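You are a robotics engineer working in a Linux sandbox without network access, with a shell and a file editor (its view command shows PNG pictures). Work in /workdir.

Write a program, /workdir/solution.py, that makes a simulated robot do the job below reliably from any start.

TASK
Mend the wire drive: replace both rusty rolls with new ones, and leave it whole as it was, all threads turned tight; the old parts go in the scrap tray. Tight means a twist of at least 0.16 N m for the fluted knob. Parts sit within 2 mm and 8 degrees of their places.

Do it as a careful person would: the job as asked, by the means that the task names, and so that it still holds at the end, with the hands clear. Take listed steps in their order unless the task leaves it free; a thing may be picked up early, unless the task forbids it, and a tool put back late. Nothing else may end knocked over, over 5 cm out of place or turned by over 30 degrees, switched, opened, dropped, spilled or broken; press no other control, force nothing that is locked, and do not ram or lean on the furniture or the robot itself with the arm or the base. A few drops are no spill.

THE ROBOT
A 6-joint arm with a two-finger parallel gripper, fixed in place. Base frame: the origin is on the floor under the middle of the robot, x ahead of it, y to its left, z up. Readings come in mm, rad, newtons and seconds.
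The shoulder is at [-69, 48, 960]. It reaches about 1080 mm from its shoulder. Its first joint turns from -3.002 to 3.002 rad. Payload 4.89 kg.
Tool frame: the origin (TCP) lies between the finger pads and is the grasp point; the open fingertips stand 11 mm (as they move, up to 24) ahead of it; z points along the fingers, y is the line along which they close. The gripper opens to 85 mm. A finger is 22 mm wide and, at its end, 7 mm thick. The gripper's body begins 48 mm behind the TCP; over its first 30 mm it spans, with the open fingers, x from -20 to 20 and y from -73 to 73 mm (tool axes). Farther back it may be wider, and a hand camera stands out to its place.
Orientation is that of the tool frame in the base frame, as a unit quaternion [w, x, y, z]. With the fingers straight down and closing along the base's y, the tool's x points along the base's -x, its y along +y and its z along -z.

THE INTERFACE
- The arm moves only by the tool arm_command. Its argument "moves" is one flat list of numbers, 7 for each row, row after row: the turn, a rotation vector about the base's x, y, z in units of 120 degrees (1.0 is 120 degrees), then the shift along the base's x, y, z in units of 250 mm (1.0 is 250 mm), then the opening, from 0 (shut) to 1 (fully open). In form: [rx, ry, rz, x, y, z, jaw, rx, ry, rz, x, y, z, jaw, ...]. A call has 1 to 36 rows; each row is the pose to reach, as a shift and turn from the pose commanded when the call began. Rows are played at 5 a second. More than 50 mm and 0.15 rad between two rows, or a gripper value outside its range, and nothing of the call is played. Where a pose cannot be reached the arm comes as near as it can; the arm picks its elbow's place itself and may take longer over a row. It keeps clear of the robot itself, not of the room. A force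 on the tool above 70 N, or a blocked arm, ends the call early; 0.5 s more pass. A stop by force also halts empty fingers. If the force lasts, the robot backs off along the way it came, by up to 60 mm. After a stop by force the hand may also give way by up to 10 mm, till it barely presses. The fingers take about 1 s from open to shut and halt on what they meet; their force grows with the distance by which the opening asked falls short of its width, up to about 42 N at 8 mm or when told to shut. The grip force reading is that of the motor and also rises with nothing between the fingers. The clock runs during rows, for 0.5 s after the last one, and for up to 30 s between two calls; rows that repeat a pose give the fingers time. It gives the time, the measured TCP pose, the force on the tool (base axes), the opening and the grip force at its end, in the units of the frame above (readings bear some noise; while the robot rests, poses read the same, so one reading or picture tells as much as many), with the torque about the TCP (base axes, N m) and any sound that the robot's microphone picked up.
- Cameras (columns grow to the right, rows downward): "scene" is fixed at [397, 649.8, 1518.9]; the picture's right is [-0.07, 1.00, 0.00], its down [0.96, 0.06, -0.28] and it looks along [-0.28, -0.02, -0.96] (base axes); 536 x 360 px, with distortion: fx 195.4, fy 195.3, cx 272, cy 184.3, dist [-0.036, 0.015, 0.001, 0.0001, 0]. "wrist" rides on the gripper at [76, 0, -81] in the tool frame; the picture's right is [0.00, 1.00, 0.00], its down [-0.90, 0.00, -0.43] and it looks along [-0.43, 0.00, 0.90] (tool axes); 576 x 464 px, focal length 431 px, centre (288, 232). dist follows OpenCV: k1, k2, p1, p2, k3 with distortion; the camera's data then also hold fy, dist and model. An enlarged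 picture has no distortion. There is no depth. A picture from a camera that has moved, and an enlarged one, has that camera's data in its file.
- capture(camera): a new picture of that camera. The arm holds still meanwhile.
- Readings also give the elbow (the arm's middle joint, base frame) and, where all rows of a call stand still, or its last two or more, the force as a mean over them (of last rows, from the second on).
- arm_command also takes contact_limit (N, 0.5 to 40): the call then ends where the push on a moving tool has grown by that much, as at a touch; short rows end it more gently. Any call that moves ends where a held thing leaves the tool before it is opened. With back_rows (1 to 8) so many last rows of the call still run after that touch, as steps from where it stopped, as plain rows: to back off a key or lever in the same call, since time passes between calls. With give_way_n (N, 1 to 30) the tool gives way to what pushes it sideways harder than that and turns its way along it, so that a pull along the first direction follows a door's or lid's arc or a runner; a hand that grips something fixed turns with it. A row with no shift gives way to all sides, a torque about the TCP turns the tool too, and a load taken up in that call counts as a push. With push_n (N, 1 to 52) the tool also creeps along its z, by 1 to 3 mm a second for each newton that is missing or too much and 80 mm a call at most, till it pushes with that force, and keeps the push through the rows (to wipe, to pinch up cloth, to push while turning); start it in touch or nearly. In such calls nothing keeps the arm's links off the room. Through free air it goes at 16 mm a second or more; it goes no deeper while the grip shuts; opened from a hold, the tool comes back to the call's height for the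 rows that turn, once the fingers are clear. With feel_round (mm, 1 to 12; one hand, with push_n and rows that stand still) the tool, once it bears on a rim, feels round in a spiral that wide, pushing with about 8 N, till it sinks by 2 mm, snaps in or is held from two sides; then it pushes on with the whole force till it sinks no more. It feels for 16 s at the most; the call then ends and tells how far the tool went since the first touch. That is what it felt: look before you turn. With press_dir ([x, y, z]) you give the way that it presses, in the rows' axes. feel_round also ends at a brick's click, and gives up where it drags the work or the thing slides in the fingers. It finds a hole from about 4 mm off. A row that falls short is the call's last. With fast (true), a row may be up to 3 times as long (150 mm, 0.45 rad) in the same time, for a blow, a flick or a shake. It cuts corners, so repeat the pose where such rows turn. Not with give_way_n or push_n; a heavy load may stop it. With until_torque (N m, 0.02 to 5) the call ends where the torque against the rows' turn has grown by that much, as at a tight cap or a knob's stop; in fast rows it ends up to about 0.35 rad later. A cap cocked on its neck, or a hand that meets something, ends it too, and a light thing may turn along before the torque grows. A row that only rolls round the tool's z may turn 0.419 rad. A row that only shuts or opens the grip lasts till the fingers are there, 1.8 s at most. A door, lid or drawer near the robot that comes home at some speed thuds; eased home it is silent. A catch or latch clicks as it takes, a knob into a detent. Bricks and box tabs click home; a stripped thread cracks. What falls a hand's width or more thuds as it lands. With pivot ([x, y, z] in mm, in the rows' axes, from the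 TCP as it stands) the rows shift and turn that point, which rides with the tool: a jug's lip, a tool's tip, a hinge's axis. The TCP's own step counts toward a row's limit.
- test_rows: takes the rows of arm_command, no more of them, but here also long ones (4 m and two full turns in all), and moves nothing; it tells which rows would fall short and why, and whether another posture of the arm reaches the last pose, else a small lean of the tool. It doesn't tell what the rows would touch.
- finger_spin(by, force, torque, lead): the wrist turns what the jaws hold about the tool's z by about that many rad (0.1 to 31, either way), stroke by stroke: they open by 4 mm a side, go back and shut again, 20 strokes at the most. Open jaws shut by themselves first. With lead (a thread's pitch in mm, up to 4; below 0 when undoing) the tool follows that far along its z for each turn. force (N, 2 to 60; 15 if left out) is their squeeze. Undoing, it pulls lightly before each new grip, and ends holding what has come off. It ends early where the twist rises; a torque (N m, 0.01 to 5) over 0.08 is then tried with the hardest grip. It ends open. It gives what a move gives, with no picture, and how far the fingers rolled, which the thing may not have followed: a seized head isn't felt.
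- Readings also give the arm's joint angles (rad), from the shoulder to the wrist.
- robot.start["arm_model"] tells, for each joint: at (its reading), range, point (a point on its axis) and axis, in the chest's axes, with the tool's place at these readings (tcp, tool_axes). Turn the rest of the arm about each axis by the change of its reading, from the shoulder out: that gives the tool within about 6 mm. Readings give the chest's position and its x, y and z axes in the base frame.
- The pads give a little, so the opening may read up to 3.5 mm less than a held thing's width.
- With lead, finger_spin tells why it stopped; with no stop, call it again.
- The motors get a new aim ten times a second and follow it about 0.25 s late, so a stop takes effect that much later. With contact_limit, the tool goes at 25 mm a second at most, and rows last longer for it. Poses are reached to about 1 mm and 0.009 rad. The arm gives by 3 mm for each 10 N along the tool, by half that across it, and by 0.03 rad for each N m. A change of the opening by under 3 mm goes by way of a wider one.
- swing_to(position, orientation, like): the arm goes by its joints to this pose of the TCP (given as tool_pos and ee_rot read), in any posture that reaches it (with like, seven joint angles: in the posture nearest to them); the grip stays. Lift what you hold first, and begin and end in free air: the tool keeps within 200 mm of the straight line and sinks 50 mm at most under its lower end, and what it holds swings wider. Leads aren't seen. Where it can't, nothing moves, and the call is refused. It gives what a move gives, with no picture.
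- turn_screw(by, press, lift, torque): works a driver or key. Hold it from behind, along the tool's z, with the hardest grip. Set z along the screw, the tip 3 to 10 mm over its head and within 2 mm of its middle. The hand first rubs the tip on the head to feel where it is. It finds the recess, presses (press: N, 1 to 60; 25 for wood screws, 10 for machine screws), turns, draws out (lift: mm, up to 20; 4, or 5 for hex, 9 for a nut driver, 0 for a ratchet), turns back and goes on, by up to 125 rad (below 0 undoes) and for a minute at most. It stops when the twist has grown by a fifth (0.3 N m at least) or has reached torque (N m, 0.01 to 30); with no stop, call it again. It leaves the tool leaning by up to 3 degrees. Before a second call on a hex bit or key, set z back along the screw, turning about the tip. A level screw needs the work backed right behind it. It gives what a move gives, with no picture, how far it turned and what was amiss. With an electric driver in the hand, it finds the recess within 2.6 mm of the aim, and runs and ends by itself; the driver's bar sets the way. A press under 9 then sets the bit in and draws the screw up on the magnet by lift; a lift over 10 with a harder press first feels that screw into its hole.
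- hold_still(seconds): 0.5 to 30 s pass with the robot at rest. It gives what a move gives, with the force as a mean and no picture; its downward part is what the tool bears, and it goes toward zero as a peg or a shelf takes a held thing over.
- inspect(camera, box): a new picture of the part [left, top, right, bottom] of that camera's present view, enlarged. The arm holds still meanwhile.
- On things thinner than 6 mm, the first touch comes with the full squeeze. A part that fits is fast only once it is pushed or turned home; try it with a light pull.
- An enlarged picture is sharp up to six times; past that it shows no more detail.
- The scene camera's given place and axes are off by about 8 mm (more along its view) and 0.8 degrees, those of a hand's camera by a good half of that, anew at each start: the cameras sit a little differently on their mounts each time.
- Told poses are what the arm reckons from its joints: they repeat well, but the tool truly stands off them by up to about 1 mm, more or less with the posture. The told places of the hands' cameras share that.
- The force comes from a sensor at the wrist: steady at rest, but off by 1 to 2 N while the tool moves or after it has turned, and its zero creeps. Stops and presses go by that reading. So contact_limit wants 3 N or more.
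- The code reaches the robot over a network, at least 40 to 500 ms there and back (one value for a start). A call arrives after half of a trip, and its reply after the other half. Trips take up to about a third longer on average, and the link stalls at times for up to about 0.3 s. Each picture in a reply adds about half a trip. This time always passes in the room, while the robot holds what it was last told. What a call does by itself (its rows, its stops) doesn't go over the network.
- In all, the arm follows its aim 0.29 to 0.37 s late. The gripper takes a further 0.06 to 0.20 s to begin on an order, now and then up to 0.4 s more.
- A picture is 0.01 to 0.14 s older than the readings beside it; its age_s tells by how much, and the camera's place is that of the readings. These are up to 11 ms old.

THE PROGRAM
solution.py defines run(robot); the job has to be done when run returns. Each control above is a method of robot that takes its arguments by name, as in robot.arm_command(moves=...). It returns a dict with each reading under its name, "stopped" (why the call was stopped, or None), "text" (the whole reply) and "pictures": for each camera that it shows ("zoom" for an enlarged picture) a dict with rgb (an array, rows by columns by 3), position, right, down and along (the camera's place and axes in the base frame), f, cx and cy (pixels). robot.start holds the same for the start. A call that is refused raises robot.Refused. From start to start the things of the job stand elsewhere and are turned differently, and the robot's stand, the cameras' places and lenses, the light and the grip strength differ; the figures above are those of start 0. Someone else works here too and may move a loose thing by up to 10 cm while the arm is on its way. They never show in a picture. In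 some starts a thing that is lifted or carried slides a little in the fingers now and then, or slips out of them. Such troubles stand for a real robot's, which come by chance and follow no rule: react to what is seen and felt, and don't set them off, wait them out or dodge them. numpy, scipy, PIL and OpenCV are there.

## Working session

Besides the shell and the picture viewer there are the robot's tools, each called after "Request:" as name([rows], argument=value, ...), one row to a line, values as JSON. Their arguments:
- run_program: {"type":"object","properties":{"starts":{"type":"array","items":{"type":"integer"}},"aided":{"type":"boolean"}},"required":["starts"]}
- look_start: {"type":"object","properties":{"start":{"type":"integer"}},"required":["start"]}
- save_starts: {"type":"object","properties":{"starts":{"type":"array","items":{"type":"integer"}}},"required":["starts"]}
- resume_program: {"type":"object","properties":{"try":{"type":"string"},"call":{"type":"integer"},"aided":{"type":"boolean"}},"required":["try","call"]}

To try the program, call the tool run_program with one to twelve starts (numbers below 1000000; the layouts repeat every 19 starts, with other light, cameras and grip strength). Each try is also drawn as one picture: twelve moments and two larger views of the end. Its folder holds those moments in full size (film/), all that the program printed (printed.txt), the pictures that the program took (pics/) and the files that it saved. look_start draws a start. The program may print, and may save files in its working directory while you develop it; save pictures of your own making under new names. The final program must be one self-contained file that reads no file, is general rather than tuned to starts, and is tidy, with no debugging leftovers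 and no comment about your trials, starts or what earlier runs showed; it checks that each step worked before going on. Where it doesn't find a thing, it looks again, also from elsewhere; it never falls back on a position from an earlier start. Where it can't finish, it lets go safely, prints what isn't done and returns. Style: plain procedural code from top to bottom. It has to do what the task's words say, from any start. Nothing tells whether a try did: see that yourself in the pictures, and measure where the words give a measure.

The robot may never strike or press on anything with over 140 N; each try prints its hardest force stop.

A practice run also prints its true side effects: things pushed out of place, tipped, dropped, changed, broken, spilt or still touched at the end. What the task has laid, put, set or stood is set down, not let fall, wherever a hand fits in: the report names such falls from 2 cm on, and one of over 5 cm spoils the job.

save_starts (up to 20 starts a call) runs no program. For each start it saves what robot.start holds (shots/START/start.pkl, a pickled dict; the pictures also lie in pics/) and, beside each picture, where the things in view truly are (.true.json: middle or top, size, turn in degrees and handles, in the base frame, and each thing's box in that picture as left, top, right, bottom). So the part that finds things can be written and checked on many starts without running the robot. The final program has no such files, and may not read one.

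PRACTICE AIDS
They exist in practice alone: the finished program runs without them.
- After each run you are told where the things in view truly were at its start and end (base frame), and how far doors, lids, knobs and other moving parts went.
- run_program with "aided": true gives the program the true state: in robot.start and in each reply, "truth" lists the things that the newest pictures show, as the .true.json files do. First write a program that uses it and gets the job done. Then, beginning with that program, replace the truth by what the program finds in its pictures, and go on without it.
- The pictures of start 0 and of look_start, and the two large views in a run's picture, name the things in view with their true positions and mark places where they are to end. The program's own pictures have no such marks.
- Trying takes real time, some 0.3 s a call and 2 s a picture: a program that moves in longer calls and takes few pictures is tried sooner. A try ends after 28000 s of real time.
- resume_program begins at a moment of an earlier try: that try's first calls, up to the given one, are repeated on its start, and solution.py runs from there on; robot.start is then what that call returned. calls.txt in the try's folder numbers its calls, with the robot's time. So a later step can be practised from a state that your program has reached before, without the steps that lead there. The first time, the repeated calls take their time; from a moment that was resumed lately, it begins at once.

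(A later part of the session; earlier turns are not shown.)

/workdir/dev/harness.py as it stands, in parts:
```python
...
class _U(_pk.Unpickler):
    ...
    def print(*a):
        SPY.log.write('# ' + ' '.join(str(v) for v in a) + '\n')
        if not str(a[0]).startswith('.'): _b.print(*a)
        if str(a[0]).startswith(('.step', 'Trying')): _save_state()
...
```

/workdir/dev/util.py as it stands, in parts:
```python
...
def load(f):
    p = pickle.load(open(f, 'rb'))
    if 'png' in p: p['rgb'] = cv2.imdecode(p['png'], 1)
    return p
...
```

```bash
cd /workdir && cat dev/p4_task.py
```

```text
# ---------------------------------------------------------------- picking up and setting down

def feel_top(kind, origin):
    """Touch the top of a part that should have its origin here; gives how much higher it stands."""
    touch = origin + (kind.top + tip_ahead(kind.probe)) * UP
    above = at_height(touch, max(touch[2] + 10, job.bench + STUD_TOP + 2 * kind.top + tip_ahead(kind.probe) + 3))
    if flat_distance(arm.pos, above) > 20:
        travel((above, job.work))
    move((at_height(arm.pos, max(arm.pos[2], above[2])), arm.rot))
    move((above, hand(heading_and_lean(arm.rot)[0])), gap=kind.probe, step=15)
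    creep(touch - 5 * UP, slow=10)
    higher = tool_pose()[0][2] - touch[2]
    move((above, arm.rot))
    print(".felt", kind.name, round(higher, 2))
    return higher


def look_in_hand():
    """Measure how the held part sits in the fingers; gives its pose, or None if it cannot be made out."""
    kind, expected = arm.held.kind, carried_pose()
    picture = snap() if kind is GUARD else snap(expected[0], kind.width / 2 + 12)
    rot = tool_pose()[1]
    best, best_share = None, 0.4
    for slide in (0, 4, -4, 8, -8):
        guess = expected[0] + slide * rot[:, 0], expected[1]
        pose, share = fit(kind, [guess], [picture], [4, 1, 1.5, 0.005, 0.1, 0.005], (3, 2, 1.2, 1), axes=rot)
        if share > best_share + 0.03:
            best, best_share = pose, share
        if best_share > 0.75:
            break
    if best:
        print(".hand", kind.name, best[0].round(2), "moved", ((best[0] - expected[0]) @ rot).round(2), np.degrees(turn_vector(best[1] @ expected[1].T) @ rot).round(1), round(best_share, 2))
        note_in_hand(arm.held, best)
    return best


def take_from_drive(part):
    """Grip a part that sits on the drive and draw it straight up. A rusty roll shows just where its shaft is."""
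    kind = part.kind
    pos, rot = grasp_at(kind, part.pose, job.work)
    travel((pos + APPROACH * UP, rot), kind.width + 12)
    if creep(pos, slow=0):
        set_gap(0)
    if arm.gap or not gripped(kind.width):
        part.seated, part.lost, part.searched = False, True, True
        raise Mishap(f"the {kind.name} was not gripped on the drive")
    note_in_hand(part, part.pose)
    seen = look_in_hand()
    if kind is RUSTY and seen and flat_distance(seen[0], part.home[0]) < 2.5:
        for other in job.parts:
            if other.side == part.side:
                other.home = at_height(seen[0], other.home[0][2]), other.home[1]
    draw_off(part)


def draw_off(part):
    part.seated = False
    clear = job.bench + STUD_TOP + (6 if part.kind is GUARD else 3)
    if not creep(arm.pos + (clear - (carried_pose()[0][2] - part.kind.foot)) * UP, limit=20, slow=0):
        release().lost = True
        raise Mishap(f"the {part.kind.name} does not come off")


def last_look(part):
    """From just above a part: its pose, a little better known, or None if it is no longer there."""
    kind = part.kind
    picture = snap() if kind is GUARD else snap(part.pose[0], kind.width / 2 + 15)
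    if not upright(part.pose[1]):
        body = body_of(part)
        share = np.nanmean(sample(picture, kind.mask(picture).astype(float), (body + body.mean(0)) / 2))
        print(".confirm", kind.name, "toppled", round(share, 2))
        return part.pose if share > 0.4 else None
    pose, share = fit(kind, [part.pose], [picture], [4, 4, 0, 0, 0, 0], (3, 2, 1.2))
    print(".confirm", kind.name, (pose[0] - part.pose[0]).round(2), round(share, 2))
    return pose if share > 0.45 and flat_distance(pose[0], part.pose[0]) < 3 else None


def take_from_bench(part):
    """Pick up a loose part."""
    if part.lost or part.near is None:
        locate(part)
    pos, rot, width, gap = plan_grasp(part)
    travel((pos - APPROACH * rot[:, 2], rot), gap)
    part.lost = True
    pose = last_look(part)
    if not pose:
        raise Mishap(f"the {part.kind.name} is no longer where it was")
    pos = pos + pose[0] - part.pose[0]
    if creep(pos, limit=4, slow=0) or np.linalg.norm(arm.pos - pos) < 2:
        set_gap(0)
    if arm.gap or not gripped(width):
        part.blocked.append(rot)
        set_gap(gap)
        move((arm.pos - APPROACH * rot[:, 2], rot))
        raise Mishap(f"the {part.kind.name} was not gripped")
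    note_in_hand(part, (pose[0] + rot[:, 1] * (rot[:, 1] @ (tool_pose()[0] - pose[0])), pose[1]))
    part.lost = False
    move((arm.pos - 16 * rot[:, 2], rot), step=8)


def pick(part):
    """Get a part into the hand. One that slipped off over its shaft is first sought there."""
    if part.lost and not part.searched and part.kind is not GUARD and flat_distance(part.pose[0], part.home[0]) < 5:
        part.pose, part.seated, part.lost = resting_pose(part), True, False
    part.searched = False
    if part.seated:
        take_from_drive(part)
    else:
        take_from_bench(part)
    if not upright(-arm.in_hand[1]):
        turn_over(part)
        raise Mishap(f"the {part.kind.name} had toppled")


def resting_pose(part):
    """Where a part comes to rest when it is put on the drive; a knob still has its thread before it."""
    return part.home[0] + (THREAD_LENGTH if part.kind is KNOB else 0) * UP, part.home[1]


def tool_for(target, rot):
    """The tool pose, turned about like rot, that holds the carried part upright at the target."""
    rot = turn(-lean_of(rot @ arm.in_hand[1][:, 2])) @ rot
    return target - rot @ arm.in_hand[0], rot


def release():
    part = let_go_of()
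    set_gap(arm.width + 9)
    return part


def set_down(pose, start):
    """Lower the tool from start mm over this pose till its load bears; gives how far over the pose that was."""
    pos, rot = pose
    move((pos + start * UP, rot), step=25)
    creep(pos - 5 * UP, limit=4, slow=10)
    return tool_pose()[0][2] - pos[2]


def lay_on_bench(part, spot, pose):
    if set_down(pose, 20) > 9:
        job.bare &= flat_distance(job.grid, spot) > 20
        raise Mishap(f"the {part.kind.name} met something over the bench")
    release()


def park(part):
    """Stand the held part on a bare place of the bench."""
    spot = next((spot for spot in free_spots(part) if reachable(spot + 25 * UP, job.work)), None)
    if spot is None:
        raise LookupError("there is no room on the bench")
    target = spot + part.kind.foot * UP
    carry(tool_for(target + 20 * UP, job.work))
    look_in_hand()
    lay_on_bench(part, spot, tool_for(target, job.work))
    part.pose, part.near = (at_height(part.pose[0], target[2]), part.pose[1]), level_grid(spot, 45, 3.0).reshape(-1, 3)


def turn_over(part):
    """Set a toppled part down with the hand leaning far back, which turns it a quarter of the way round."""
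    tops = terrain(part)
    for spot, swing in product(free_spots(part), (0, 0.4, -0.4, 0.8, -0.8)):
        rot = hand(outward_heading(spot) + swing, -1.15)
        body = carried_body(rot)
        pos = at_height(spot - body.mean(0), job.bench - body[:, 2].min())
        if reachable(pos, rot) and clearance(pos - 8 * UP, rot, arm.width, arm.width + 9, tops) > 9:
            carry((pos + 20 * UP, rot))
            lay_on_bench(part, spot, (pos, rot))
            part.lost = True
            return
    raise LookupError(f"there is no room to turn the {part.kind.name} over")


def in_tray(point):
    x, y, z = (point - job.tray[0]) @ job.tray[1]
    return abs(x) < 48 and abs(y) < 68 and z < TRAY_RIM


def find_tray():
    """Look for the tray from over its last place, then from higher up and from round about."""
    for x, y, z in ((10, 0, 160), (30, 0, 290), (30, 110, 290), (30, -110, 290), (-80, 0, 290), (120, 0, 290)):
        pose = job.tray[0] + job.tray[1] @ [x, y, z], job.tray[1] @ FINGERS_DOWN
        if reachable(*pose):
            travel(pose)
            tray = see_tray(snap())
            if tray:
                print(".tray", tray[0].round(1), np.degrees(turn_vector(tray[1])[2]).round(1))
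                job.tray = tray
                return
    raise LookupError("the scrap tray was not found")


def scrap(roll):
    """Lay a rusty roll in the tray, beside the other one, and see that the tray is round it."""
    find_tray()
    if roll.lost and not over_drive(roll.pose[0]):
        locate(roll)
    if arm.held or not in_tray(roll.pose[0]):
        if not arm.held:
            pick(roll)
        target = job.tray[0] + job.tray[1] @ [22 * roll.side, 14 * roll.side, TRAY_FLOOR + RUSTY.foot]
        rot = job.tray[1] @ FINGERS_DOWN
        carry(tool_for(target + (TRAY_RIM + 6) * UP, rot))
        if set_down(tool_for(target, rot), TRAY_RIM + 6) > 20:
            raise Mishap("the rusty roll met the tray's rim")
        release()
        find_tray()
    if not in_tray(roll.pose[0]):
        roll.lost = True
        raise Mishap("the rusty roll is not in the tray")


# ---------------------------------------------------------------- work on the drive

def over_shaft(knob, higher):
    """The tool pose, rolled as it is, for gripping a knob that stands this much higher than when it is tight."""
    pose = on_drive(0, knob.side * SHAFT_OFFSET, KNOB.seat + higher), LEVEL
    return grasp_at(KNOB, pose, hand(heading_and_lean(arm.rot)[0]))


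def unscrew(knob):
    """Undo a knob stroke by stroke till a light pull lifts it."""
    higher, rise = knob.pose[0][2] - knob.home[0][2], PITCH * arm.roll_limit / np.pi
    pos = over_shaft(knob, higher)[0]
    travel((pos + APPROACH * UP, job.work), KNOB.width + 10)
    if not creep(pos, slow=0):
        raise Mishap("the fingers do not fit round the knob")
    for _ in range(12):
        roll_to(arm.roll_limit)
        set_gap(0)
        if not gripped(KNOB.width):
            raise Mishap("the knob was not gripped")
        roll_to(-arm.roll_limit, rise)
        higher = min(higher + rise, THREAD_LENGTH)
        knob.pose = knob.home[0] + higher * UP, LEVEL
        before = tool_pose()[0]
        play([(arm.pos + pull * UP, arm.rot, 0) for pull in (1.5, 3, 3)])
        if tool_pose()[0][2] - before[2] > 1.8:
            note_in_hand(knob, (tool_pose()[0] - (tip_ahead(KNOB.width) - KNOB.depth) * UP, LEVEL))
            draw_off(knob)
            return
        play([(*over_shaft(knob, higher), gap) for gap in (0, KNOB.width + 9)])
    raise LookupError("the knob does not come off")


def put_on(part):
    """Lower the held part on to its place on the drive, feeling round for it if it catches, and let go."""
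    kind, target = part.kind, resting_pose(part)[0]
    start = job.bench + STUD_TOP + (12 if kind is GUARD else 8) + kind.foot - target[2]
    enough = {GUARD.name: 0.5, KNOB.name: 2.5}.get(kind.name, 1.8)
    carry(tool_for(target + start * UP, job.work))
    for _ in range(4):
        if not look_in_hand():
            print(".unseen")
        pos, rot = tool_for(target, job.work)
        arm.snapped = False
        if set_down((pos, rot), start) > enough and not arm.snapped:
            print(".short", kind.name, round(tool_pose()[0][2] - pos[2], 2))
            play([(arm.pos, arm.rot, arm.gap)] * 2, push_n=10, feel_round=4, press_dir=[0, 0, -1])
        print(".short", kind.name, round(tool_pose()[0][2] - pos[2], 2), "snap" * arm.snapped)
        if arm.snapped or tool_pose()[0][2] - pos[2] < enough:
            release()
            part.pose, part.seated = resting_pose(part), True
            return
        creep(at_height(arm.pos, pos[2] + start + 3), limit=20, slow=0)
    park(part)
    raise Mishap(f"the {kind.name} does not go on")


def seat(part):
    """Put a roll, a collar or the guard on, and feel that it is all the way down."""
    put_on(part)
    if abs(feel_top(part.kind, part.home[0])) > 1.5:
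        part.seated, part.lost = False, True
        raise Mishap(f"the {part.kind.name} does not sit at its height")


def run_down(knob):
    """Spin the knob down with a grip so light that the fingers slide once it is home, then tighten it."""
    drop = PITCH * arm.roll_limit / np.pi
    move(over_shaft(knob, THREAD_LENGTH), step=3)
    drift = torque_drift()
    for stroke in range(1, 13):
        roll_to(-arm.roll_limit)
        set_gap(KNOB.width - 1.9)
        play([(arm.pos - (1.6 if stroke < 3 else 0.8) * UP, arm.rot, arm.gap)])
        stopped = not roll_to(arm.roll_limit, until_torque=0.14 + 2 * arm.roll_limit * max(drift, 0))
        loaded = arm.reading["torque"][2]
        set_gap(KNOB.width + 9)
        home = stopped or loaded - arm.reading["torque"][2] > 0.07 or stroke > 7
        print(".stroke", stroke, stopped, round(drift, 3), round(loaded - arm.reading["torque"][2], 2))
        move(over_shaft(knob, max(THREAD_LENGTH - stroke * drop, drop)))
        if home and tighten(drift):
            return True
    return False


def torque_drift():
    """How much the torque reading of the empty hand changes for each rad of the last joint."""
    roll_to(1.0)
    before = twist()
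    roll_to(-1.0)
    return (before - twist()) / 2


def tighten(drift):
    """Turn on in small steps with the full grip. True if the twist, against that of the open hand, was enough twice."""
    roll_to(-1.0)
    zero, felt = twist(), [0.0]
    set_gap(0)
    for step in range(30):
        play([(arm.pos, turn(-0.07 * UP) @ arm.rot, 0)])
        zero += 0.07 * drift
        felt.append(arm.reading["torque"][2] - zero)
        if sorted(felt)[-2] > TIGHT or (step > 4 and max(felt) < 0.07):
            break
    set_gap(KNOB.width + 9)
    zero_shift = twist() - zero
    print(".tight", np.round(felt[1:], 2).tolist(), round(zero_shift, 2))
    return sorted(felt)[-2] - zero_shift > 0.75 * TIGHT


def screw_on(knob):
    """Put a knob on its stud, turn it tight and feel that it has gone all the way down."""
    put_on(knob)
    tight = run_down(knob)
    higher = feel_top(KNOB, knob.home[0])
    if tight and abs(higher) < 1.5:
        return
    if -1.5 < higher < THREAD_LENGTH + 2:
        knob.pose = knob.home[0] + higher * UP, LEVEL
        unscrew(knob)
    else:
        knob.seated, knob.lost = False, True
    raise Mishap("the knob did not turn tight")


def close_guard(guard):
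    """Put the guard back and see that it sits as it did."""
    seat(guard)
    travel((guard.home[0] + 62 * UP, job.work), FULL_GAP)
    pose, share = fit(GUARD, [guard.home], [snap()], [4, 4, 0, 0.05, 0.05, 0.05], (3, 2, 1.2))
    print(".guard", (pose[0] - guard.home[0]).round(2), turn_vector(pose[1] @ guard.home[1].T).round(3), share)
    if share < 0.7 or flat_distance(pose[0], guard.home[0]) > 1.8 or np.linalg.norm(turn_vector(pose[1] @ guard.home[1].T)) > 0.05:
        guard.seated, guard.lost = False, True
        raise Mishap("the guard sits askew")


# ---------------------------------------------------------------- the job

def persist(step, *arguments):
    """Do a step, and again after a mishap."""
    for _ in range(8):
        try:
            return step(*arguments)
        except Mishap as mishap:
            print(f"Trying again: {mishap}.")
            if not arm.held:
                back_off()
    raise LookupError("too many tries failed")


def back_off():
    """Free the fingers and raise the hand."""
    if arm.gap < arm.reading["finger_gap"] + 1:
        set_gap(min(arm.reading["finger_gap"] + 8, FULL_GAP))
    move((at_height(arm.pos, max(arm.pos[2], job.bench + TRAVEL + 20)), arm.rot), step=20)


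def bring(part, put):
    if not arm.held:
        pick(part)
    put(part)


def take_knob_off(knob):
    if knob.seated and not arm.held:
        unscrew(knob)
    bring(knob, park)


def add_part(kind, side, pose=None):
    """Book a part with its home on the drive; without a pose of its own it sits there."""
    home = on_drive(0, side * SHAFT_OFFSET, kind.seat), job.drive[1]
    job.parts.append(SimpleNamespace(kind=kind, side=side, home=home, pose=pose or home, seated=pose is None,
                                     lost=False, searched=False, near=None, blocked=[]))
    return job.parts[-1]


def list_steps(new_rolls):
    guard = add_part(GUARD, 0)
    knobs, collars, rusty = ([add_part(kind, side) for side in (-1, 1)] for kind in (KNOB, COLLAR, RUSTY))
    rolls = [add_part(ROLL, side, pose) for side, pose in zip((-1, 1), new_rolls)]
    return ([("take the guard off", bring, guard, park)]
            + [("take a knob off", take_knob_off, knob) for knob in knobs]
            + [("take a collar off", bring, collar, park) for collar in collars]
            + [("scrap a rusty roll", scrap, roll) for roll in rusty]
            + [("fit a new roll", bring, roll, seat) for roll in rolls]
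            + [("put a collar back", bring, collar, seat) for collar in collars]
            + [("screw a knob tight", bring, knob, screw_on) for knob in knobs]
            + [("put the guard back", bring, guard, close_guard)])


def leave_safely():
    """Set down what the hand still holds and lift the hand clear."""
    try:
        if arm.held:
            persist(park, arm.held)
        back_off()
    except (Mishap, LookupError, arm.robot.Refused) as trouble:
        print(f"The hand could not be cleared: {trouble}.")


def run(robot):
    set_up_arm(robot)
    steps = [("the whole job",)]
    try:
        persist(measure_drive)
        steps = list_steps(persist(survey_bench))
        while steps:
            print(".step", steps[0][0], arm.reading["t"])
            persist(*steps[0][1:])
            steps.pop(0)
        move((arm.pos + 80 * UP, arm.rot))
        print("Done: both rolls are new, the knobs are tight and the guard is back on.")
    except (Mishap, LookupError, robot.Refused) as trouble:
        print(f"Stopped, since {trouble}. Not done: {', '.join(step[0] for step in steps)}.")
        leave_safely()
```

```bash
cd /workdir && cat dev/harness.py dev/build.sh dev/ed.py dev/summ.py
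```

```text
# ---- development harness
import pickle as _pk, builtins as _b, time as _time, traceback as _tb
_run = run
class _Spy:
    def __init__(self, robot):
        self.r = robot; self.start = robot.start; self.Refused = robot.Refused; self.n = 0; self.last = robot.start
        self.log = open('log.txt', 'w', buffering=1); self.truth = robot.start.get('truth')
    def __getattr__(self, name):
        def call(**kw):
            r = getattr(self.r, name)(**kw); self.n += 1
            who = '>'.join(f.name for f in _tb.extract_stack()[:-1] if f.filename == __file__ and f.name not in ('run', 'play', 'send', 'persist', 'bring', '<genexpr>', '<listcomp>', '<lambda>'))
            if r.get('pictures') and 'tool_pos' not in r:
                p = dict(list(r['pictures'].values())[0]); self.truth = r.get('truth')
                p.update(truth=r.get('truth'), who=who, camera=kw.get('camera'), reading={k: v for k, v in self.last.items() if k not in ('pictures', 'truth', 'text')}, err=arm.camera_error.copy())
                p['png'] = cv2.imencode('.png', p.pop('rgb'))[1]
                _pk.dump(p, open('v%03d.pkl' % self.n, 'wb'))
                self.log.write('%d %s PIC\n' % (self.n, who))
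            elif 'tool_pos' in r:
                self.last = r
                extra = [l[:48] for l in r['text'].split('\n') if not l.startswith(('t:','tool_pos','ee_rot','contact_force','torque','finger_gap','grip_force','joint','elbow','chest','mean force'))]
                w, x, y, z = r['ee_rot']; h, l = heading_and_lean(Rotation.from_quat([x, y, z, w]).as_matrix())
                self.log.write('%d %s t%.0f %s h%.0f l%.0f F%s Tz%s g%s %s\n' % (self.n, who, r['t'], r['tool_pos'], np.degrees(h), np.degrees(np.linalg.norm(l)), r['contact_force'], r['torque'][2], r['finger_gap'], ' | '.join(extra)))
            return r
        return call
_KINDS = {k.name: k for k in (GUARD, KNOB, COLLAR, ROLL, RUSTY)}
class _P(_pk.Pickler):
    def persistent_id(self, o):
        if isinstance(o, _Spy): return 'robot'
        if isinstance(o, SimpleNamespace) and any(o is k for k in _KINDS.values()): return o.name
class _U(_pk.Unpickler):
    def persistent_load(self, n): return SPY if n == 'robot' else _KINDS[n]
def _save_state():
    with open('state%03d.pk' % SPY.n, 'wb') as f:
        j = dict(vars(job)); j.pop('grid', None); _P(f).dump(({k: v for k, v in vars(arm).items() if k not in ('camera', 'reading')}, j))
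def restore(path, start):
    a, j = _U(open(path, 'rb')).load(); vars(arm).update(a); vars(job).update(j)
    job.grid = level_grid(job.drive[0], 500, 4.0)
    arm.reading = SPY.hold_still(seconds=0.5); arm.camera = snap()
def run(robot):
    global print, SPY
    SPY = _Spy(robot)
    def print(*a):
        SPY.log.write('# ' + ' '.join(str(v) for v in a) + '\n')
        if not str(a[0]).startswith('.'): _b.print(*a)
        if str(a[0]).startswith(('.step', 'Trying')): _save_state()
    t0 = _time.time()
    try:
        _run(SPY)
    finally:
        _b.print('real %.0f s, cpu %.0f s' % (_time.time() - t0, _time.process_time()))
cd /workdir; cat dev/p0_head.py dev/p1_motion.py dev/p2_vision.py dev/p3_find.py dev/p4_task.py > dev/all.py; cat dev/all.py $1 dev/harness.py > solution.py; python3 -m py_compile solution.py
import re
def sub(f, a, b):
    f='/workdir/dev/'+f; s=open(f).read(); assert s.count(a)==1, (f, a, s.count(a)); open(f,'w').write(s.replace(a,b))
def func(f, name, new):
    f='/workdir/dev/'+f; s=open(f).read()
    m=re.search(r'^def %s\(.*?\n(?=\n\n\S)' % name, s+'#', re.S|re.M); assert m, name
    open(f,'w').write(s[:m.start()]+(new.strip('\n')+'\n'+s[m.end():] if new else s[m.end()+2:]))
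import sys,re,numpy as np
for d in sys.argv[2:]:
    L=[l[3:].rstrip() for l in open(d+'/log.txt') if l.startswith('# .') and re.search(sys.argv[1],l)]
    print(d.split('start')[-1],'|'.join(re.sub(r'np.float64|array|new |, False',r'',l.split(' ',1)[-1]) for l in L).replace(', ',' '))
```

```bash
cd /workdir && bash dev/build.sh && python3 -m pyflakes dev/all.py 2>/dev/null; ls runs | tail -5; df -h . | tail -1; nproc
```

```text
016_start14
017_start2
018_start2
019_start2
020_start2
/dev/vda        252G  2.3G   79G   3% /
2
```

Request:
run_program(starts=[2,3,11,13,14,15,16,17,0,1,5,7], aided=true)

```text
start 2: the program ran to its end; ended at 982 s after 491 calls; force stops 0; side effects: none; picture: runs/021_start2/film.png
truly, at the start (base frame, mm): new roll middle [641.0, 608.0, 758.0], turned 167.0 degrees; new roll middle [564.0, 627.0, 758.0], turned 141.0 degrees; roll guard middle [585.0, 320.0, 824.0], turned -90.0 degrees; rusty roll middle [585.0, 288.0, 804.0], turned -90.0 degrees; roll scrap top [590.0, 90.0, 744.0], turned -90.0 degrees
truly, at the end (base frame, mm): new roll middle [585.0, 288.0, 804.0], turned -143.0 degrees; brass collar middle [585.0, 352.0, 814.0], turned -16.0 degrees; new roll middle [585.0, 352.0, 804.0], turned -169.0 degrees; fluted knob middle [585.0, 352.0, 826.0], turned -76.0 degrees; roll guard middle [585.0, 320.0, 824.0], turned -90.0 degrees; rusty roll middle [613.0, 104.0, 750.0], turned -140.0 degrees; rusty roll middle [570.0, 77.0, 750.0], turned -180.0 degrees; roll scrap top [590.0, 90.0, 744.0], turned -90.0 degrees; scrap tray middle [590.0, 90.0, 757.0], turned -90.0 degrees; green roll board middle [656.0, 541.0, 752.0], turned -84.0 degrees; leaflet middle [934.0, 348.0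, 873.0], turned -84.0 degrees
Trying again: the collar left the fingers.
Trying again: the collar left the fingers.
Trying again: the collar is no longer where it was.
Trying again: the rusty roll left the fingers.
Trying again: the collar left the fingers.
Done: both rolls are new, the knobs are tight and the guard is back on.
real 1099 s, cpu 11 s

start 3: the program ran to its end; ended at 1017 s after 433 calls; force stops 0; side effects: none; picture: runs/021_start3/film.png
truly, at the start (base frame, mm): new roll middle [48.0, 892.0, 758.0], turned -24.0 degrees; new roll middle [156.0, 634.0, 746.0], turned -18.0 degrees; roll guard middle [187.0, 711.0, 824.0], turned -45.0 degrees; roll scrap top [354.0, 552.0, 744.0], turned -45.0 degrees; scrap tray middle [354.0, 552.0, 757.0], turned -45.0 degrees
truly, at the end (base frame, mm): new roll middle [165.0, 734.0, 804.0], turned 30.0 degrees; brass collar middle [165.0, 733.0, 814.0], turned -47.0 degrees; fluted knob middle [165.0, 733.0, 826.0], turned -43.0 degrees; roll guard middle [187.0, 711.0, 824.0], turned -45.0 degrees; rusty roll middle [360.0, 579.0, 750.0], turned -135.0 degrees; scrap tray middle [354.0, 552.0, 757.0], turned -45.0 degrees; leaflet middle [457.0, 845.0, 873.0], turned -55.0 degrees; green roll board middle [4.0, 872.0, 752.0], turned -15.0 degrees
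Trying again: the new roll is no longer where it was.
Done: both rolls are new, the knobs are tight and the guard is back on.
real 1153 s, cpu 9 s

start 11: the program ran to its end; ended at 862 s after 433 calls; force stops 0; side effects: none; picture: runs/021_start11/film.png
truly, at the start (base frame, mm): new roll middle [428.0, 488.0, 746.0], turned -46.0 degrees; new roll middle [471.0, 628.0, 746.0], turned 10.0 degrees; roll guard middle [535.0, 370.0, 824.0], turned -90.0 degrees; roll scrap top [540.0, 140.0, 744.0], turned -90.0 degrees
truly, at the end (base frame, mm): brass collar middle [535.0, 402.0, 814.0], turned -92.0 degrees; new roll middle [535.0, 402.0, 804.0], turned 104.0 degrees; fluted knob middle [535.0, 402.0, 826.0], turned -78.0 degrees; roll guard middle [535.0, 370.0, 824.0], turned -90.0 degrees; rusty roll middle [564.0, 155.0, 750.0], turned -180.0 degrees; rusty roll middle [520.0, 127.0, 750.0], turned 180.0 degrees; roll scrap top [540.0, 140.0, 744.0], turned -90.0 degrees; scrap tray middle [540.0, 140.0, 757.0], turned -90.0 degrees; green roll board middle [602.0, 615.0, 752.0], turned -92.0 degrees; leaflet middle [870.0, 443.0, 873.0], turned -95.0 degrees
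Trying again: the knob is no longer where it was.
Done: both rolls are new, the knobs are tight and the guard is back on.
real 1040 s, cpu 8 s

start 13: the program ran to its end; ended at 841 s after 437 calls; force stops 0; side effects: none; picture: runs/021_start13/film.png
truly, at the start (base frame, mm): new roll middle [636.0, -8.0, 746.0], turned 38.0 degrees; new roll middle [830.0, 2.0, 758.0], turned 8.0 degrees; roll guard middle [735.0, -230.0, 824.0], turned -90.0 degrees; roll scrap top [740.0, -460.0, 744.0], turned -90.0 degrees
truly, at the end (base frame, mm): new roll middle [735.0, -262.0, 804.0], turned 10.0 degrees; brass collar middle [735.0, -198.0, 814.0], turned -91.0 degrees; new roll middle [735.0, -198.0, 804.0], turned 78.0 degrees; brass collar middle [735.0, -262.0, 814.0], turned -105.0 degrees; fluted knob middle [735.0, -198.0, 826.0], turned 152.0 degrees; fluted knob middle [735.0, -262.0, 826.0], turned 161.0 degrees; roll guard middle [735.0, -230.0, 824.0], turned -90.0 degrees; rusty roll middle [762.0, -446.0, 750.0], turned 0.0 degrees; rusty roll middle [718.0, -474.0, 750.0], turned 0.0 degrees; roll scrap top [740.0, -460.0, 744.0], turned -90.0 degrees; scrap tray middle [740.0, -460.0, 757.0], turned -90.0 degrees; leaflet middle [1068.0, -235.0, 873.0], turned -86.0 degrees; green roll board middle [798.0, 53.0, 752.0], turned -90.0 degrees
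Trying again: the new roll is no longer where it was.
Done: both rolls are new, the knobs are tight and the guard is back on.
real 981 s, cpu 8 s

start 14: the program ran to its end; ended at 898 s after 425 calls; force stops 0; side effects: none; picture: runs/021_start14/film.png
truly, at the start (base frame, mm): new roll middle [481.0, 518.0, 753.0], turned 131.0 degrees; new roll middle [496.0, 582.0, 753.0], turned -112.0 degrees; roll guard middle [535.0, 320.0, 824.0], turned -90.0 degrees; rusty roll middle [535.0, 352.0, 804.0], turned -90.0 degrees; roll scrap top [540.0, 90.0, 744.0], turned -90.0 degrees
truly, at the end (base frame, mm): brass collar middle [535.0, 352.0, 814.0], turned -91.0 degrees; new roll middle [535.0, 352.0, 804.0], turned -174.0 degrees; fluted knob middle [535.0, 352.0, 826.0], turned -77.0 degrees; roll guard middle [535.0, 320.0, 824.0], turned -90.0 degrees; rusty roll middle [565.0, 104.0, 750.0], turned -180.0 degrees; rusty roll middle [520.0, 75.0, 750.0], turned -180.0 degrees; roll scrap top [540.0, 90.0, 744.0], turned -90.0 degrees; green roll board middle [611.0, 529.0, 752.0], turned -103.0 degrees; scrap tray middle [540.0, 90.0, 757.0], turned -90.0 degrees
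Done: both rolls are new, the knobs are tight and the guard is back on.
real 1044 s, cpu 8 s

start 15: the program ran to its end; ended at 949 s after 418 calls; force stops 0; side effects: none; picture: runs/021_start15/film.png
truly, at the start (base frame, mm): new roll middle [536.0, 760.0, 746.0], turned -165.0 degrees; new roll middle [570.0, 641.0, 746.0], turned -2.0 degrees; roll guard middle [635.0, 470.0, 824.0], turned -90.0 degrees; roll scrap top [640.0, 240.0, 744.0], turned -90.0 degrees; scrap tray middle [640.0, 240.0, 757.0], turned -90.0 degrees
truly, at the end (base frame, mm): new roll middle [635.0, 502.0, 804.0], turned -156.0 degrees; brass collar middle [635.0, 502.0, 814.0], turned -92.0 degrees; fluted knob middle [635.0, 502.0, 826.0], turned -79.0 degrees; roll guard middle [635.0, 470.0, 824.0], turned -90.0 degrees; rusty roll middle [663.0, 255.0, 750.0], turned -180.0 degrees; rusty roll middle [620.0, 228.0, 750.0], turned -180.0 degrees; roll scrap top [640.0, 240.0, 744.0], turned -90.0 degrees; scrap tray middle [640.0, 240.0, 757.0], turned -90.0 degrees; leaflet middle [958.0, 492.0, 873.0], turned -85.0 degrees; green roll board middle [709.0, 724.0, 752.0], turned -95.0 degrees
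Done: both rolls are new, the knobs are tight and the guard is back on.
real 1122 s, cpu 8 s

start 16: the program ran to its end; ended at 844 s after 425 calls; force stops 0; side effects: none; picture: runs/021_start16/film.png
truly, at the start (base frame, mm): new roll middle [624.0, 663.0, 758.0], turned -130.0 degrees; new roll middle [483.0, 515.0, 746.0], turned 48.0 degrees; roll guard middle [585.0, 370.0, 824.0], turned -90.0 degrees; roll scrap top [590.0, 140.0, 744.0], turned -90.0 degrees
truly, at the end (base frame, mm): new roll middle [585.0, 402.0, 804.0], turned -120.0 degrees; brass collar middle [585.0, 402.0, 814.0], turned -92.0 degrees; fluted knob middle [585.0, 402.0, 826.0], turned -80.0 degrees; roll guard middle [585.0, 370.0, 824.0], turned -90.0 degrees; rusty roll middle [613.0, 156.0, 750.0], turned -180.0 degrees; rusty roll middle [569.0, 127.0, 750.0], turned 180.0 degrees; roll scrap top [590.0, 140.0, 744.0], turned -90.0 degrees; green roll board middle [660.0, 586.0, 752.0], turned -92.0 degrees; scrap tray middle [590.0, 140.0, 757.0], turned -90.0 degrees; leaflet middle [897.0, 360.0, 873.0], turned -89.0 degrees
Done: both rolls are new, the knobs are tight and the guard is back on.
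real 948 s, cpu 8 s

start 17: the program ran to its end; ended at 946 s after 459 calls; force stops 0; side effects: none; picture: runs/021_start17/film.png
truly, at the start (base frame, mm): new roll middle [499.0, 720.0, 758.0], turned 108.0 degrees; new roll middle [555.0, 635.0, 758.0], turned -17.0 degrees; roll guard middle [535.0, 420.0, 824.0], turned -90.0 degrees; roll scrap top [540.0, 190.0, 744.0], turned -90.0 degrees
truly, at the end (base frame, mm): new roll middle [535.0, 452.0, 804.0], turned 115.0 degrees; brass collar middle [535.0, 452.0, 814.0], turned -91.0 degrees; fluted knob middle [535.0, 452.0, 826.0], turned -96.0 degrees; roll guard middle [535.0, 420.0, 824.0], turned -90.0 degrees; scrap tray middle [540.0, 190.0, 757.0], turned -90.0 degrees; green roll board middle [580.0, 652.0, 752.0], turned -102.0 degrees; leaflet middle [905.0, 314.0, 873.0], turned -90.0 degrees
Trying again: the new roll left the fingers.
Trying again: the guard left the fingers.
Trying again: the guard is no longer where it was.
Done: both rolls are new, the knobs are tight and the guard is back on.
real 1087 s, cpu 14 s

start 0: the program ran to its end; ended at 1022 s after 435 calls; force stops 0; side effects: none; picture: runs/021_start0/film.png
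truly, at the start (base frame, mm): new roll middle [673.0, 777.0, 758.0], turned 176.0 degrees; new roll middle [718.0, 619.0, 753.0], turned 156.0 degrees; roll guard middle [635.0, 470.0, 824.0], turned -90.0 degrees; roll scrap top [640.0, 240.0, 744.0], turned -90.0 degrees
truly, at the end (base frame, mm): brass collar middle [635.0, 502.0, 814.0], turned -120.0 degrees; new roll middle [635.0, 502.0, 804.0], turned -16.0 degrees; fluted knob middle [635.0, 502.0, 826.0], turned -79.0 degrees; roll guard middle [635.0, 470.0, 824.0], turned -90.0 degrees; rusty roll middle [664.0, 256.0, 750.0], turned 180.0 degrees; rusty roll middle [620.0, 228.0, 750.0], turned 180.0 degrees; roll scrap top [640.0, 240.0, 744.0], turned -90.0 degrees; scrap tray middle [640.0, 240.0, 757.0], turned -90.0 degrees; leaflet middle [964.0, 534.0, 873.0], turned -84.0 degrees; green roll board middle [706.0, 743.0, 752.0], turned -96.0 degrees
Trying again: the collar was not gripped.
Done: both rolls are new, the knobs are tight and the guard is back on.
real 1093 s, cpu 8 s

start 1: the program ran to its end; ended at 874 s after 420 calls; force stops 0; side effects: none; picture: runs/021_start1/film.png
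truly, at the start (base frame, mm): new roll middle [498.0, 535.0, 754.0], turned -155.0 degrees; new roll middle [482.0, 741.0, 758.0], turned 87.0 degrees; roll guard middle [535.0, 420.0, 824.0], turned -90.0 degrees; roll scrap top [540.0, 190.0, 744.0], turned -90.0 degrees; scrap tray middle [540.0, 190.0, 757.0], turned -90.0 degrees
truly, at the end (base frame, mm): brass collar middle [535.0, 452.0, 814.0], turned -91.0 degrees; new roll middle [535.0, 452.0, 804.0], turned 106.0 degrees; fluted knob middle [535.0, 452.0, 826.0], turned -93.0 degrees; roll guard middle [535.0, 420.0, 824.0], turned -90.0 degrees; rusty roll middle [563.0, 205.0, 750.0], turned -180.0 degrees; rusty roll middle [519.0, 177.0, 750.0], turned -180.0 degrees; roll scrap top [540.0, 190.0, 744.0], turned -90.0 degrees; scrap tray middle [540.0, 190.0, 757.0], turned -90.0 degrees; leaflet middle [843.0, 344.0, 873.0], turned -73.0 degrees; green roll board middle [517.0, 681.0, 752.0], turned -61.0 degrees
Done: both rolls are new, the knobs are tight and the guard is back on.
real 985 s, cpu 10 s

start 5: the program ran to its end; ended at 839 s after 423 calls; force stops 0; side effects: none; picture: runs/021_start5/film.png
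truly, at the start (base frame, mm): new roll middle [519.0, 600.0, 746.0], turned 21.0 degrees; new roll middle [619.0, 586.0, 760.0], turned -96.0 degrees; roll guard middle [635.0, 370.0, 824.0], turned -90.0 degrees; roll scrap top [640.0, 140.0, 744.0], turned -90.0 degrees
truly, at the end (base frame, mm): new roll middle [635.0, 402.0, 804.0], turned 31.0 degrees; brass collar middle [635.0, 402.0, 814.0], turned -92.0 degrees; fluted knob middle [635.0, 402.0, 826.0], turned -82.0 degrees; roll guard middle [635.0, 370.0, 824.0], turned -90.0 degrees; rusty roll middle [664.0, 155.0, 750.0], turned 180.0 degrees; rusty roll middle [620.0, 127.0, 750.0], turned -180.0 degrees; roll scrap top [640.0, 140.0, 744.0], turned -90.0 degrees; scrap tray middle [640.0, 140.0, 757.0], turned -90.0 degrees; leaflet middle [952.0, 267.0, 873.0], turned -79.0 degrees; green roll board middle [720.0, 656.0, 752.0], turned -89.0 degrees
Done: both rolls are new, the knobs are tight and the guard is back on.
real 971 s, cpu 8 s

start 7: the program ran to its end; ended at 825 s after 416 calls; force stops 0; side effects: none; picture: runs/021_start7/film.png
truly, at the start (base frame, mm): new roll middle [515.0, 511.0, 761.0], turned -10.0 degrees; new roll middle [399.0, 620.0, 758.0], turned -105.0 degrees; roll guard middle [535.0, 370.0, 824.0], turned -90.0 degrees; roll scrap top [540.0, 140.0, 744.0], turned -90.0 degrees
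truly, at the end (base frame, mm): brass collar middle [535.0, 402.0, 814.0], turned -92.0 degrees; new roll middle [535.0, 402.0, 804.0], turned -95.0 degrees; fluted knob middle [535.0, 402.0, 826.0], turned -80.0 degrees; roll guard middle [535.0, 370.0, 824.0], turned -90.0 degrees; scrap tray middle [540.0, 140.0, 757.0], turned -90.0 degrees; green roll board middle [500.0, 606.0, 752.0], turned -69.0 degrees; leaflet middle [869.0, 435.0, 873.0], turned -84.0 degrees
Done: both rolls are new, the knobs are tight and the guard is back on.
real 940 s, cpu 8 s
```

```bash
cd /workdir && cp dev/all.py dev/v2_all.py && python3 dev/summ.py '\.(felt|guard)' runs/021_* && python3 dev/summ.py '\.(tight)' runs/021_* && grep -n -B8 -A25 "Trying" runs/021_start0/log.txt | cut -c1-200
```

```text
0 guard 0.77|roll -0.07|roll -0.27|collar -0.39|collar 0.01|knob -0.47|knob -0.37|guard -0.1|[ 0.08 -0.29  0.  ] [ 0.005  0.004 -0.003] 1.0
1 guard 0.62|roll -0.37|roll -0.27|collar -0.09|collar -0.19|knob -0.17|knob -0.57|guard -0.1|[-0.   -0.03  0.  ] [ 0.003  0.004 -0.001] 1.0
11 guard 0.88|roll -0.17|roll -0.17|collar -0.19|collar -0.09|knob -0.17|knob -0.47|guard 0.1|[ 0.02 -0.36  0.  ] [-0.001  0.003  0.005] 1.0
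13 guard 0.3|roll 0.23|roll 0.03|collar -0.19|collar -0.09|knob -0.27|knob -0.07|guard 0.1|[-0.24  0.27  0.  ] [-0.    -0.003  0.003] 1.0
14 guard -0.13|roll -0.27|roll -0.27|collar -0.29|collar -0.49|knob -0.47|knob -0.37|guard 0.1|[-0.2  -0.13  0.  ] [0.004 0.003 0.003] 1.0
15 guard 0.78|roll -0.07|roll -0.07|collar -0.09|collar -0.09|knob -0.27|knob -0.27|guard 0.0|[ 0.   -0.27  0.  ] [0.003 0.005 0.001] 1.0
16 guard 1.11|roll -0.27|roll -0.37|collar -0.29|collar 0.01|knob -0.47|knob -0.37|guard 0.1|[-0.1   0.09  0.  ] [ 0.002  0.002 -0.003] 1.0
17 guard 0.37|roll -0.27|roll -0.37|collar -0.19|collar -0.09|knob -0.47|knob -0.27|guard 0.0|[-0.36  0.03  0.  ] [-0.001  0.002 -0.002] 1.0
2 guard 0.6|roll 0.03|roll -0.07|collar -0.09|collar 0.01|knob -0.37|knob -0.27|guard 0.0|[-0.06 -0.    0.  ] [0.002 0.002 0.006] 1.0
3 guard 1.12|roll 0.03|roll -0.07|collar -0.09|collar -0.09|knob -0.07|knob -0.07|guard 0.1|[-0.21 -0.02  0.  ] [-0.002  0.005  0.003] 1.0
5 guard 0.41|roll 0.03|roll -0.37|collar -0.29|collar -0.09|knob -0.47|knob -0.37|guard -0.2|[-0.15 -0.04  0.  ] [0.    0.001 0.007] 1.0
7 guard 0.35|roll -0.17|roll -0.27|collar -0.19|collar -0.29|knob -0.37|knob -0.37|guard -0.1|[-0.16  0.05  0.  ] [0.004 0.001 0.001] 1.0
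0 [0.25 0.37 0.43] -0.0|[0.23 0.23 0.34 0.37] -0.01
1 [0.17 0.26 0.2 0.15 0.18 0.24 0.32 0.34] 0.01|[0.14 0.19 0.25 0.34 0.35] 0.01
11 [0.2 0.24 0.32 0.31 0.22 0.19 0.12 0.16 0.34 0.41] 0.01|[0.31 0.31 0.24 0.19 0.07 0.2 0.35 0.36] 0.01
13 [0.26 0.3 0.29 0.14 0.12 0.16 0.32 0.4] 0.0|[0.16 0.25 0.36 0.4] 0.02
14 [0.16 0.22 0.23 0.33 0.3 0.22 0.18 0.18 0.31 0.35] 0.01|[0.19 0.33 0.26 0.13 0.29 0.34] -0.0
15 [0.35 0.38] 0.02|[0.32 0.38] -0.01
16 [0.13 0.18 0.25 0.28 0.38 0.39] 0.0|[0.27 0.27 0.25 0.18 0.07 0.21 0.37 0.38] 0.0
17 [0.28 0.39 0.4] -0.01|[0.21 0.13 0.26 0.3 0.39 0.39] -0.01
2 [0.17 0.23 0.26 0.23 0.2 0.17 0.19 0.32 0.37 0.44] 0.0|[0.13 0.21 0.19 0.32 0.34 0.37] 0.01
3 [0.28 0.26 0.21 0.19 0.13 0.31 0.38 0.44] 0.0|[0.22 0.26 0.33 0.31 0.28 0.25 0.2 0.17 0.31 0.43] -0.0
5 [0.17 0.19 0.24 0.31 0.39 0.36] -0.01|[0.3 0.32 0.29 0.23 0.15 0.17 0.32 0.39] 0.01
7 [0.35 0.36] 0.02|[0.16 0.2 0.25 0.18 0.25 0.26 0.34 0.43] 0.01
273-# .plan collar 10.0 0.9 [ 0.  0. -1.] (27.0, 41.0)
274-227 pick>take_from_bench>travel>move t574 [441.0, 570.0, 788.7] h90 l0 F[0.0, 0.2, 0.3] Tz0.01 g41.2 
275-228 pick>take_from_bench>last_look>snap PIC
276-# .confirm collar [-0.32  0.18  0.  ] 0.94
277-229 pick>take_from_bench>creep t577 [440.7, 569.7, 765.5] h90 l0 F[-0.2, -0.1, 0.8] Tz0.01 g41.2 
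278-230 pick>take_from_bench>set_gap t579 [440.7, 569.8, 765.6] h90 l0 F[-0.3, 0.1, 1.2] Tz0.0 g0.0 
279-231 pick>take_from_bench>set_gap t581 [440.7, 569.8, 765.6] h90 l0 F[-0.4, 0.1, 0.7] Tz0.01 g40.8 
280-232 pick>take_from_bench>move t583 [440.0, 570.1, 789.8] h90 l0 F[-0.2, 0.0, -0.3] Tz-0.02 g40.8 
281:# Trying again: the collar was not gripped.
282-233 back_off>set_gap t584 [440.0, 570.0, 789.7] h90 l0 F[-0.2, -0.1, -0.2] Tz-0.01 g48.8 
283-234 back_off>move t587 [440.7, 569.6, 902.9] h90 l0 F[-0.4, -0.5, -0.4] Tz0.0 g48.8 
284-235 pick>take_from_bench>locate>look_at>travel>move t589 [426.0, 553.4, 1015.8] h45 l14 F[1.5, -0.2, 0.8] Tz-0.08 g85.2 
285-236 pick>take_from_bench>locate>look_at>snap PIC
286-237 pick>take_from_bench>locate>close_look>look_at>travel>move t592 [430.7, 450.4, 907.5] h74 l0 F[0.7, 0.1, 0.2] Tz0.02 g85.2 
287-238 pick>take_from_bench>locate>close_look>look_at>snap PIC
288-239 pick>take_from_bench>locate>close_look>look_at>travel>move t596 [405.7, 482.8, 897.0] h5 l0 F[2.7, -1.3, 2.4] Tz-0.01 g85.2 
289-240 pick>take_from_bench>locate>close_look>look_at>snap PIC
290-# .close collar [442.4 485.9 744.8] 3.3 0.9375 0.0
291-# .plan collar 10.0 1.0 [-0.  0. -1.] (27.0, 41.0)
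292-241 pick>take_from_bench>travel>move t603 [442.6, 485.7, 789.0] h120 l0 F[-0.7, 0.2, -0.4] Tz0.01 g41.2 
293-242 pick>take_from_bench>last_look>snap PIC
294-# .confirm collar [-0.74  0.09  0.  ] 0.94
295-243 pick>take_from_bench>creep t606 [441.4, 485.5, 765.7] h120 l0 F[0.2, -0.1, -0.1] Tz0.01 g41.2 
296-244 pick>take_from_bench>set_gap t608 [441.4, 485.4, 765.0] h120 l0 F[-0.1, 0.3, -0.1] Tz0.0 g26.8 
297-245 pick>take_from_bench>move t610 [441.1, 485.4, 781.8] h120 l0 F[0.2, 0.5, -1.0] Tz-0.04 g26.8 
298-246 seat>put_on>carry>move t617 [637.2, 500.7, 862.9] h90 l0 F[0.4, 0.1, -0.3] Tz-0.01 g26.8 
299-247 seat>put_on>look_in_hand>snap PIC
300-# .hand collar [637.98 501.52 842.88] moved [-0.4  -0.76 -0.43] [ 0.  -0.6  0. ] 0.98
301-248 seat>put_on>set_down>move t619 [636.2, 500.8, 862.5] h90 l1 F[0.7, 0.3, -0.4] Tz-0.01 g26.8 
302-249 seat>put_on>set_down>creep t622 [635.9, 501.2, 835.0] h90 l1 F[-0.3, 0.1, 0.7] Tz0.0 g26.8 stopped in row 11: the force on the tool changed
303-250 seat>put_on>set_down>creep t623 [635.9, 501.2, 835.0] h90 l1 F[-0.4, -0.6, 0.3] Tz0.0 g26.8 
304-# .short collar 0.42 
305-251 seat>put_on>release>set_gap t625 [636.9, 501.2, 835.0] h90 l1 F[0.1, -0.3, -0.1] Tz0.0 g35.5 
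306-252 seat>feel_top>move t627 [636.8, 501.1, 865.3] h90 l1 F[0.0, -0.2, -0.7] Tz-0.01 g35.5 
```

View /workdir/runs/021_start17/film.png

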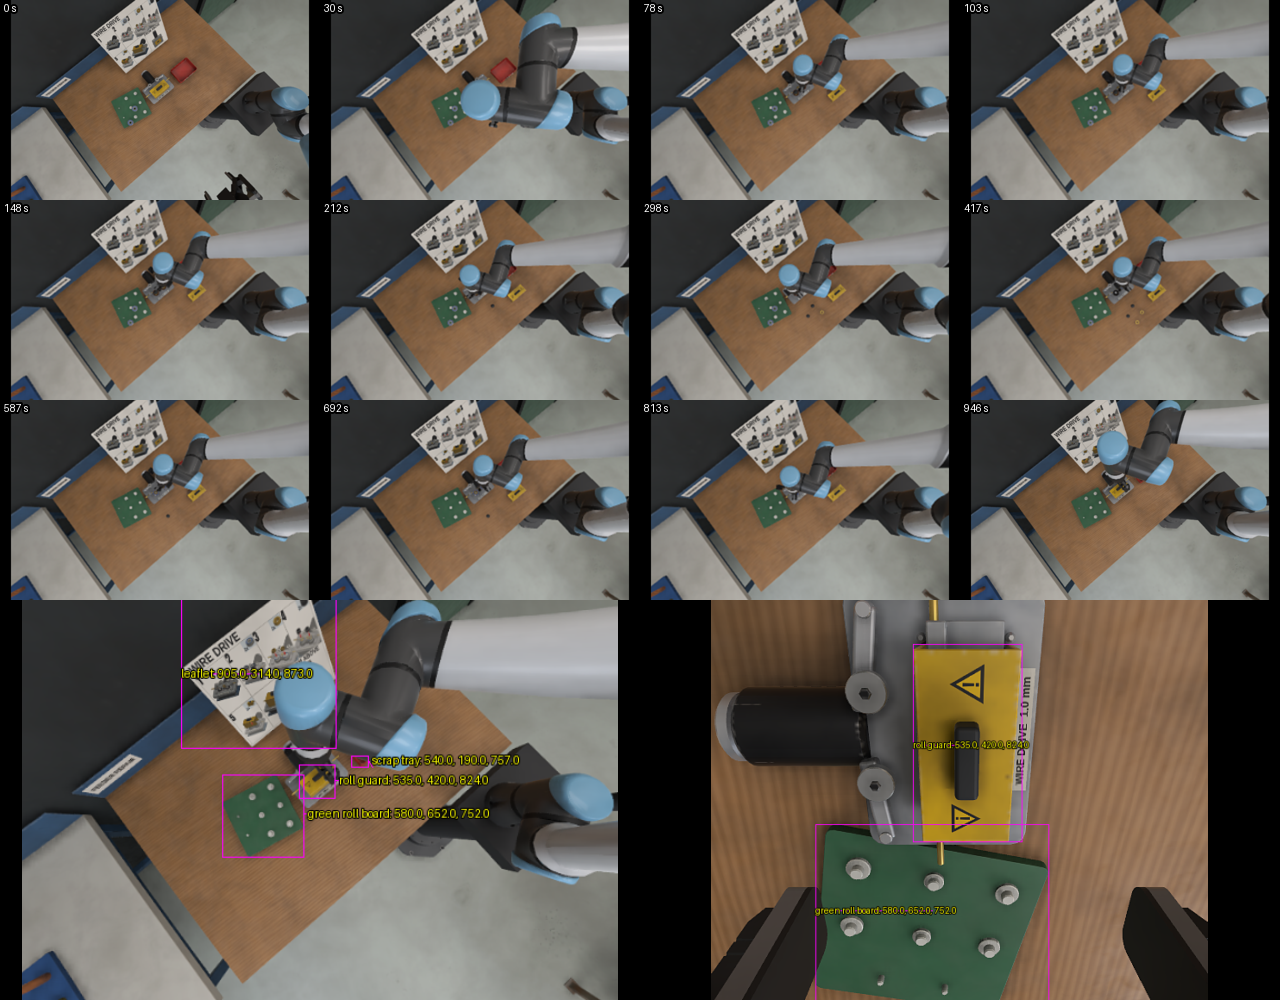

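```bash
cd /workdir && grep -l -i "crack" runs/*/log.txt; grep -h -o "heard: [a-z ,]*" runs/021*/log.txt | sort | uniq -c; ls runs | head -12; ls dev/*.png 2>/dev/null | head -40; python3 - <<'E'
import pickle,glob
for s in (7,17):
    last=None
    for f in sorted(glob.glob(f'runs/021_start{s}/v*.pkl')):
        p=pickle.load(open(f,'rb'))
        if 'find_tray' in p['who']: last=p
    print(s,[(t.get('name'),t.get('middle')) for t in last['truth'] if 'rusty' in t.get('name','')])
E
```

```text
     12 heard: pop
     12 heard: snap 
002_start1
003_start4
004_start4
005_start4
006_start4
007_start4
008_start4
009_start0
009_start1
009_start10
009_start13
009_start14
7 [('rusty roll', None), ('rusty roll', None)]
17 [('rusty roll', None), ('rusty roll', None)]
```

```bash
cd /workdir && python3 - <<'E'
import pickle,glob
for s in (7,17):
    last=None
    for f in sorted(glob.glob(f'runs/021_start{s}/v*.pkl')):
        p=pickle.load(open(f,'rb'))
        if 'find_tray' in p['who']: last=p
    print(s,[t for t in last['truth'] if 'rusty' in t.get('name','')])
E
ls runs/002_start1 runs/002_start1/pics; ls /tmp/*.png | head -50
```

```text
7 [{'name': 'rusty roll', 'centre': [563.0, 154.0, 750.0], 'size': [40.0, 40.0, 12.0], 'yaw': 180.0, 'tilt': 0, 'foot_top_z': [744.0, 756.0]}, {'name': 'rusty roll', 'centre': [519.0, 126.0, 750.0], 'size': [40.0, 40.0, 12.0], 'yaw': -180.0, 'tilt': 0, 'foot_top_z': [744.0, 756.0]}]
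17 [{'name': 'rusty roll', 'centre': [563.0, 204.0, 750.0], 'size': [40.0, 40.0, 12.0], 'yaw': 180.0, 'tilt': 0, 'foot_top_z': [744.0, 756.0]}, {'name': 'rusty roll', 'centre': [519.0, 176.0, 750.0], 'size': [40.0, 40.0, 12.0], 'yaw': -180.0, 'tilt': 0, 'foot_top_z': [744.0, 756.0]}]
runs/002_start1:
pics

runs/002_start1/pics:
000_scene.json
000_scene.png
000_wrist.json
000_wrist.pngls: cannot access '/tmp/*.png': No such file or directory
```

```bash
cd /workdir && find . -name "*leaf*" | head; cat > solution.py <<'E'
def run(robot):
    robot.inspect(camera="scene", box=[120, 0, 320, 135])
E
```

```text
(no output)
```

Request:
run_program(starts=[17], aided=true)

```text
start 17: the program ran to its end; ended at 0 s after 1 calls; force stops 0; side effects: none; picture: runs/022_start17/film.png
truly, at the start (base frame, mm): new roll middle [499.0, 720.0, 758.0], turned 108.0 degrees; new roll middle [555.0, 635.0, 758.0], turned -17.0 degrees; roll guard middle [535.0, 420.0, 824.0], turned -90.0 degrees; roll scrap top [540.0, 190.0, 744.0], turned -90.0 degrees
truly, at the end (base frame, mm): new roll middle [499.0, 720.0, 758.0], turned 108.0 degrees; new roll middle [555.0, 635.0, 758.0], turned -17.0 degrees; roll guard middle [535.0, 420.0, 824.0], turned -90.0 degrees; roll scrap top [540.0, 190.0, 744.0], turned -90.0 degrees
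```

```bash
cd /workdir && bash dev/build.sh; ls runs/022_start17/pics
```

```text
000_scene.json
000_scene.png
000_wrist.json
000_wrist.png
001_zoom.json
001_zoom.png
```

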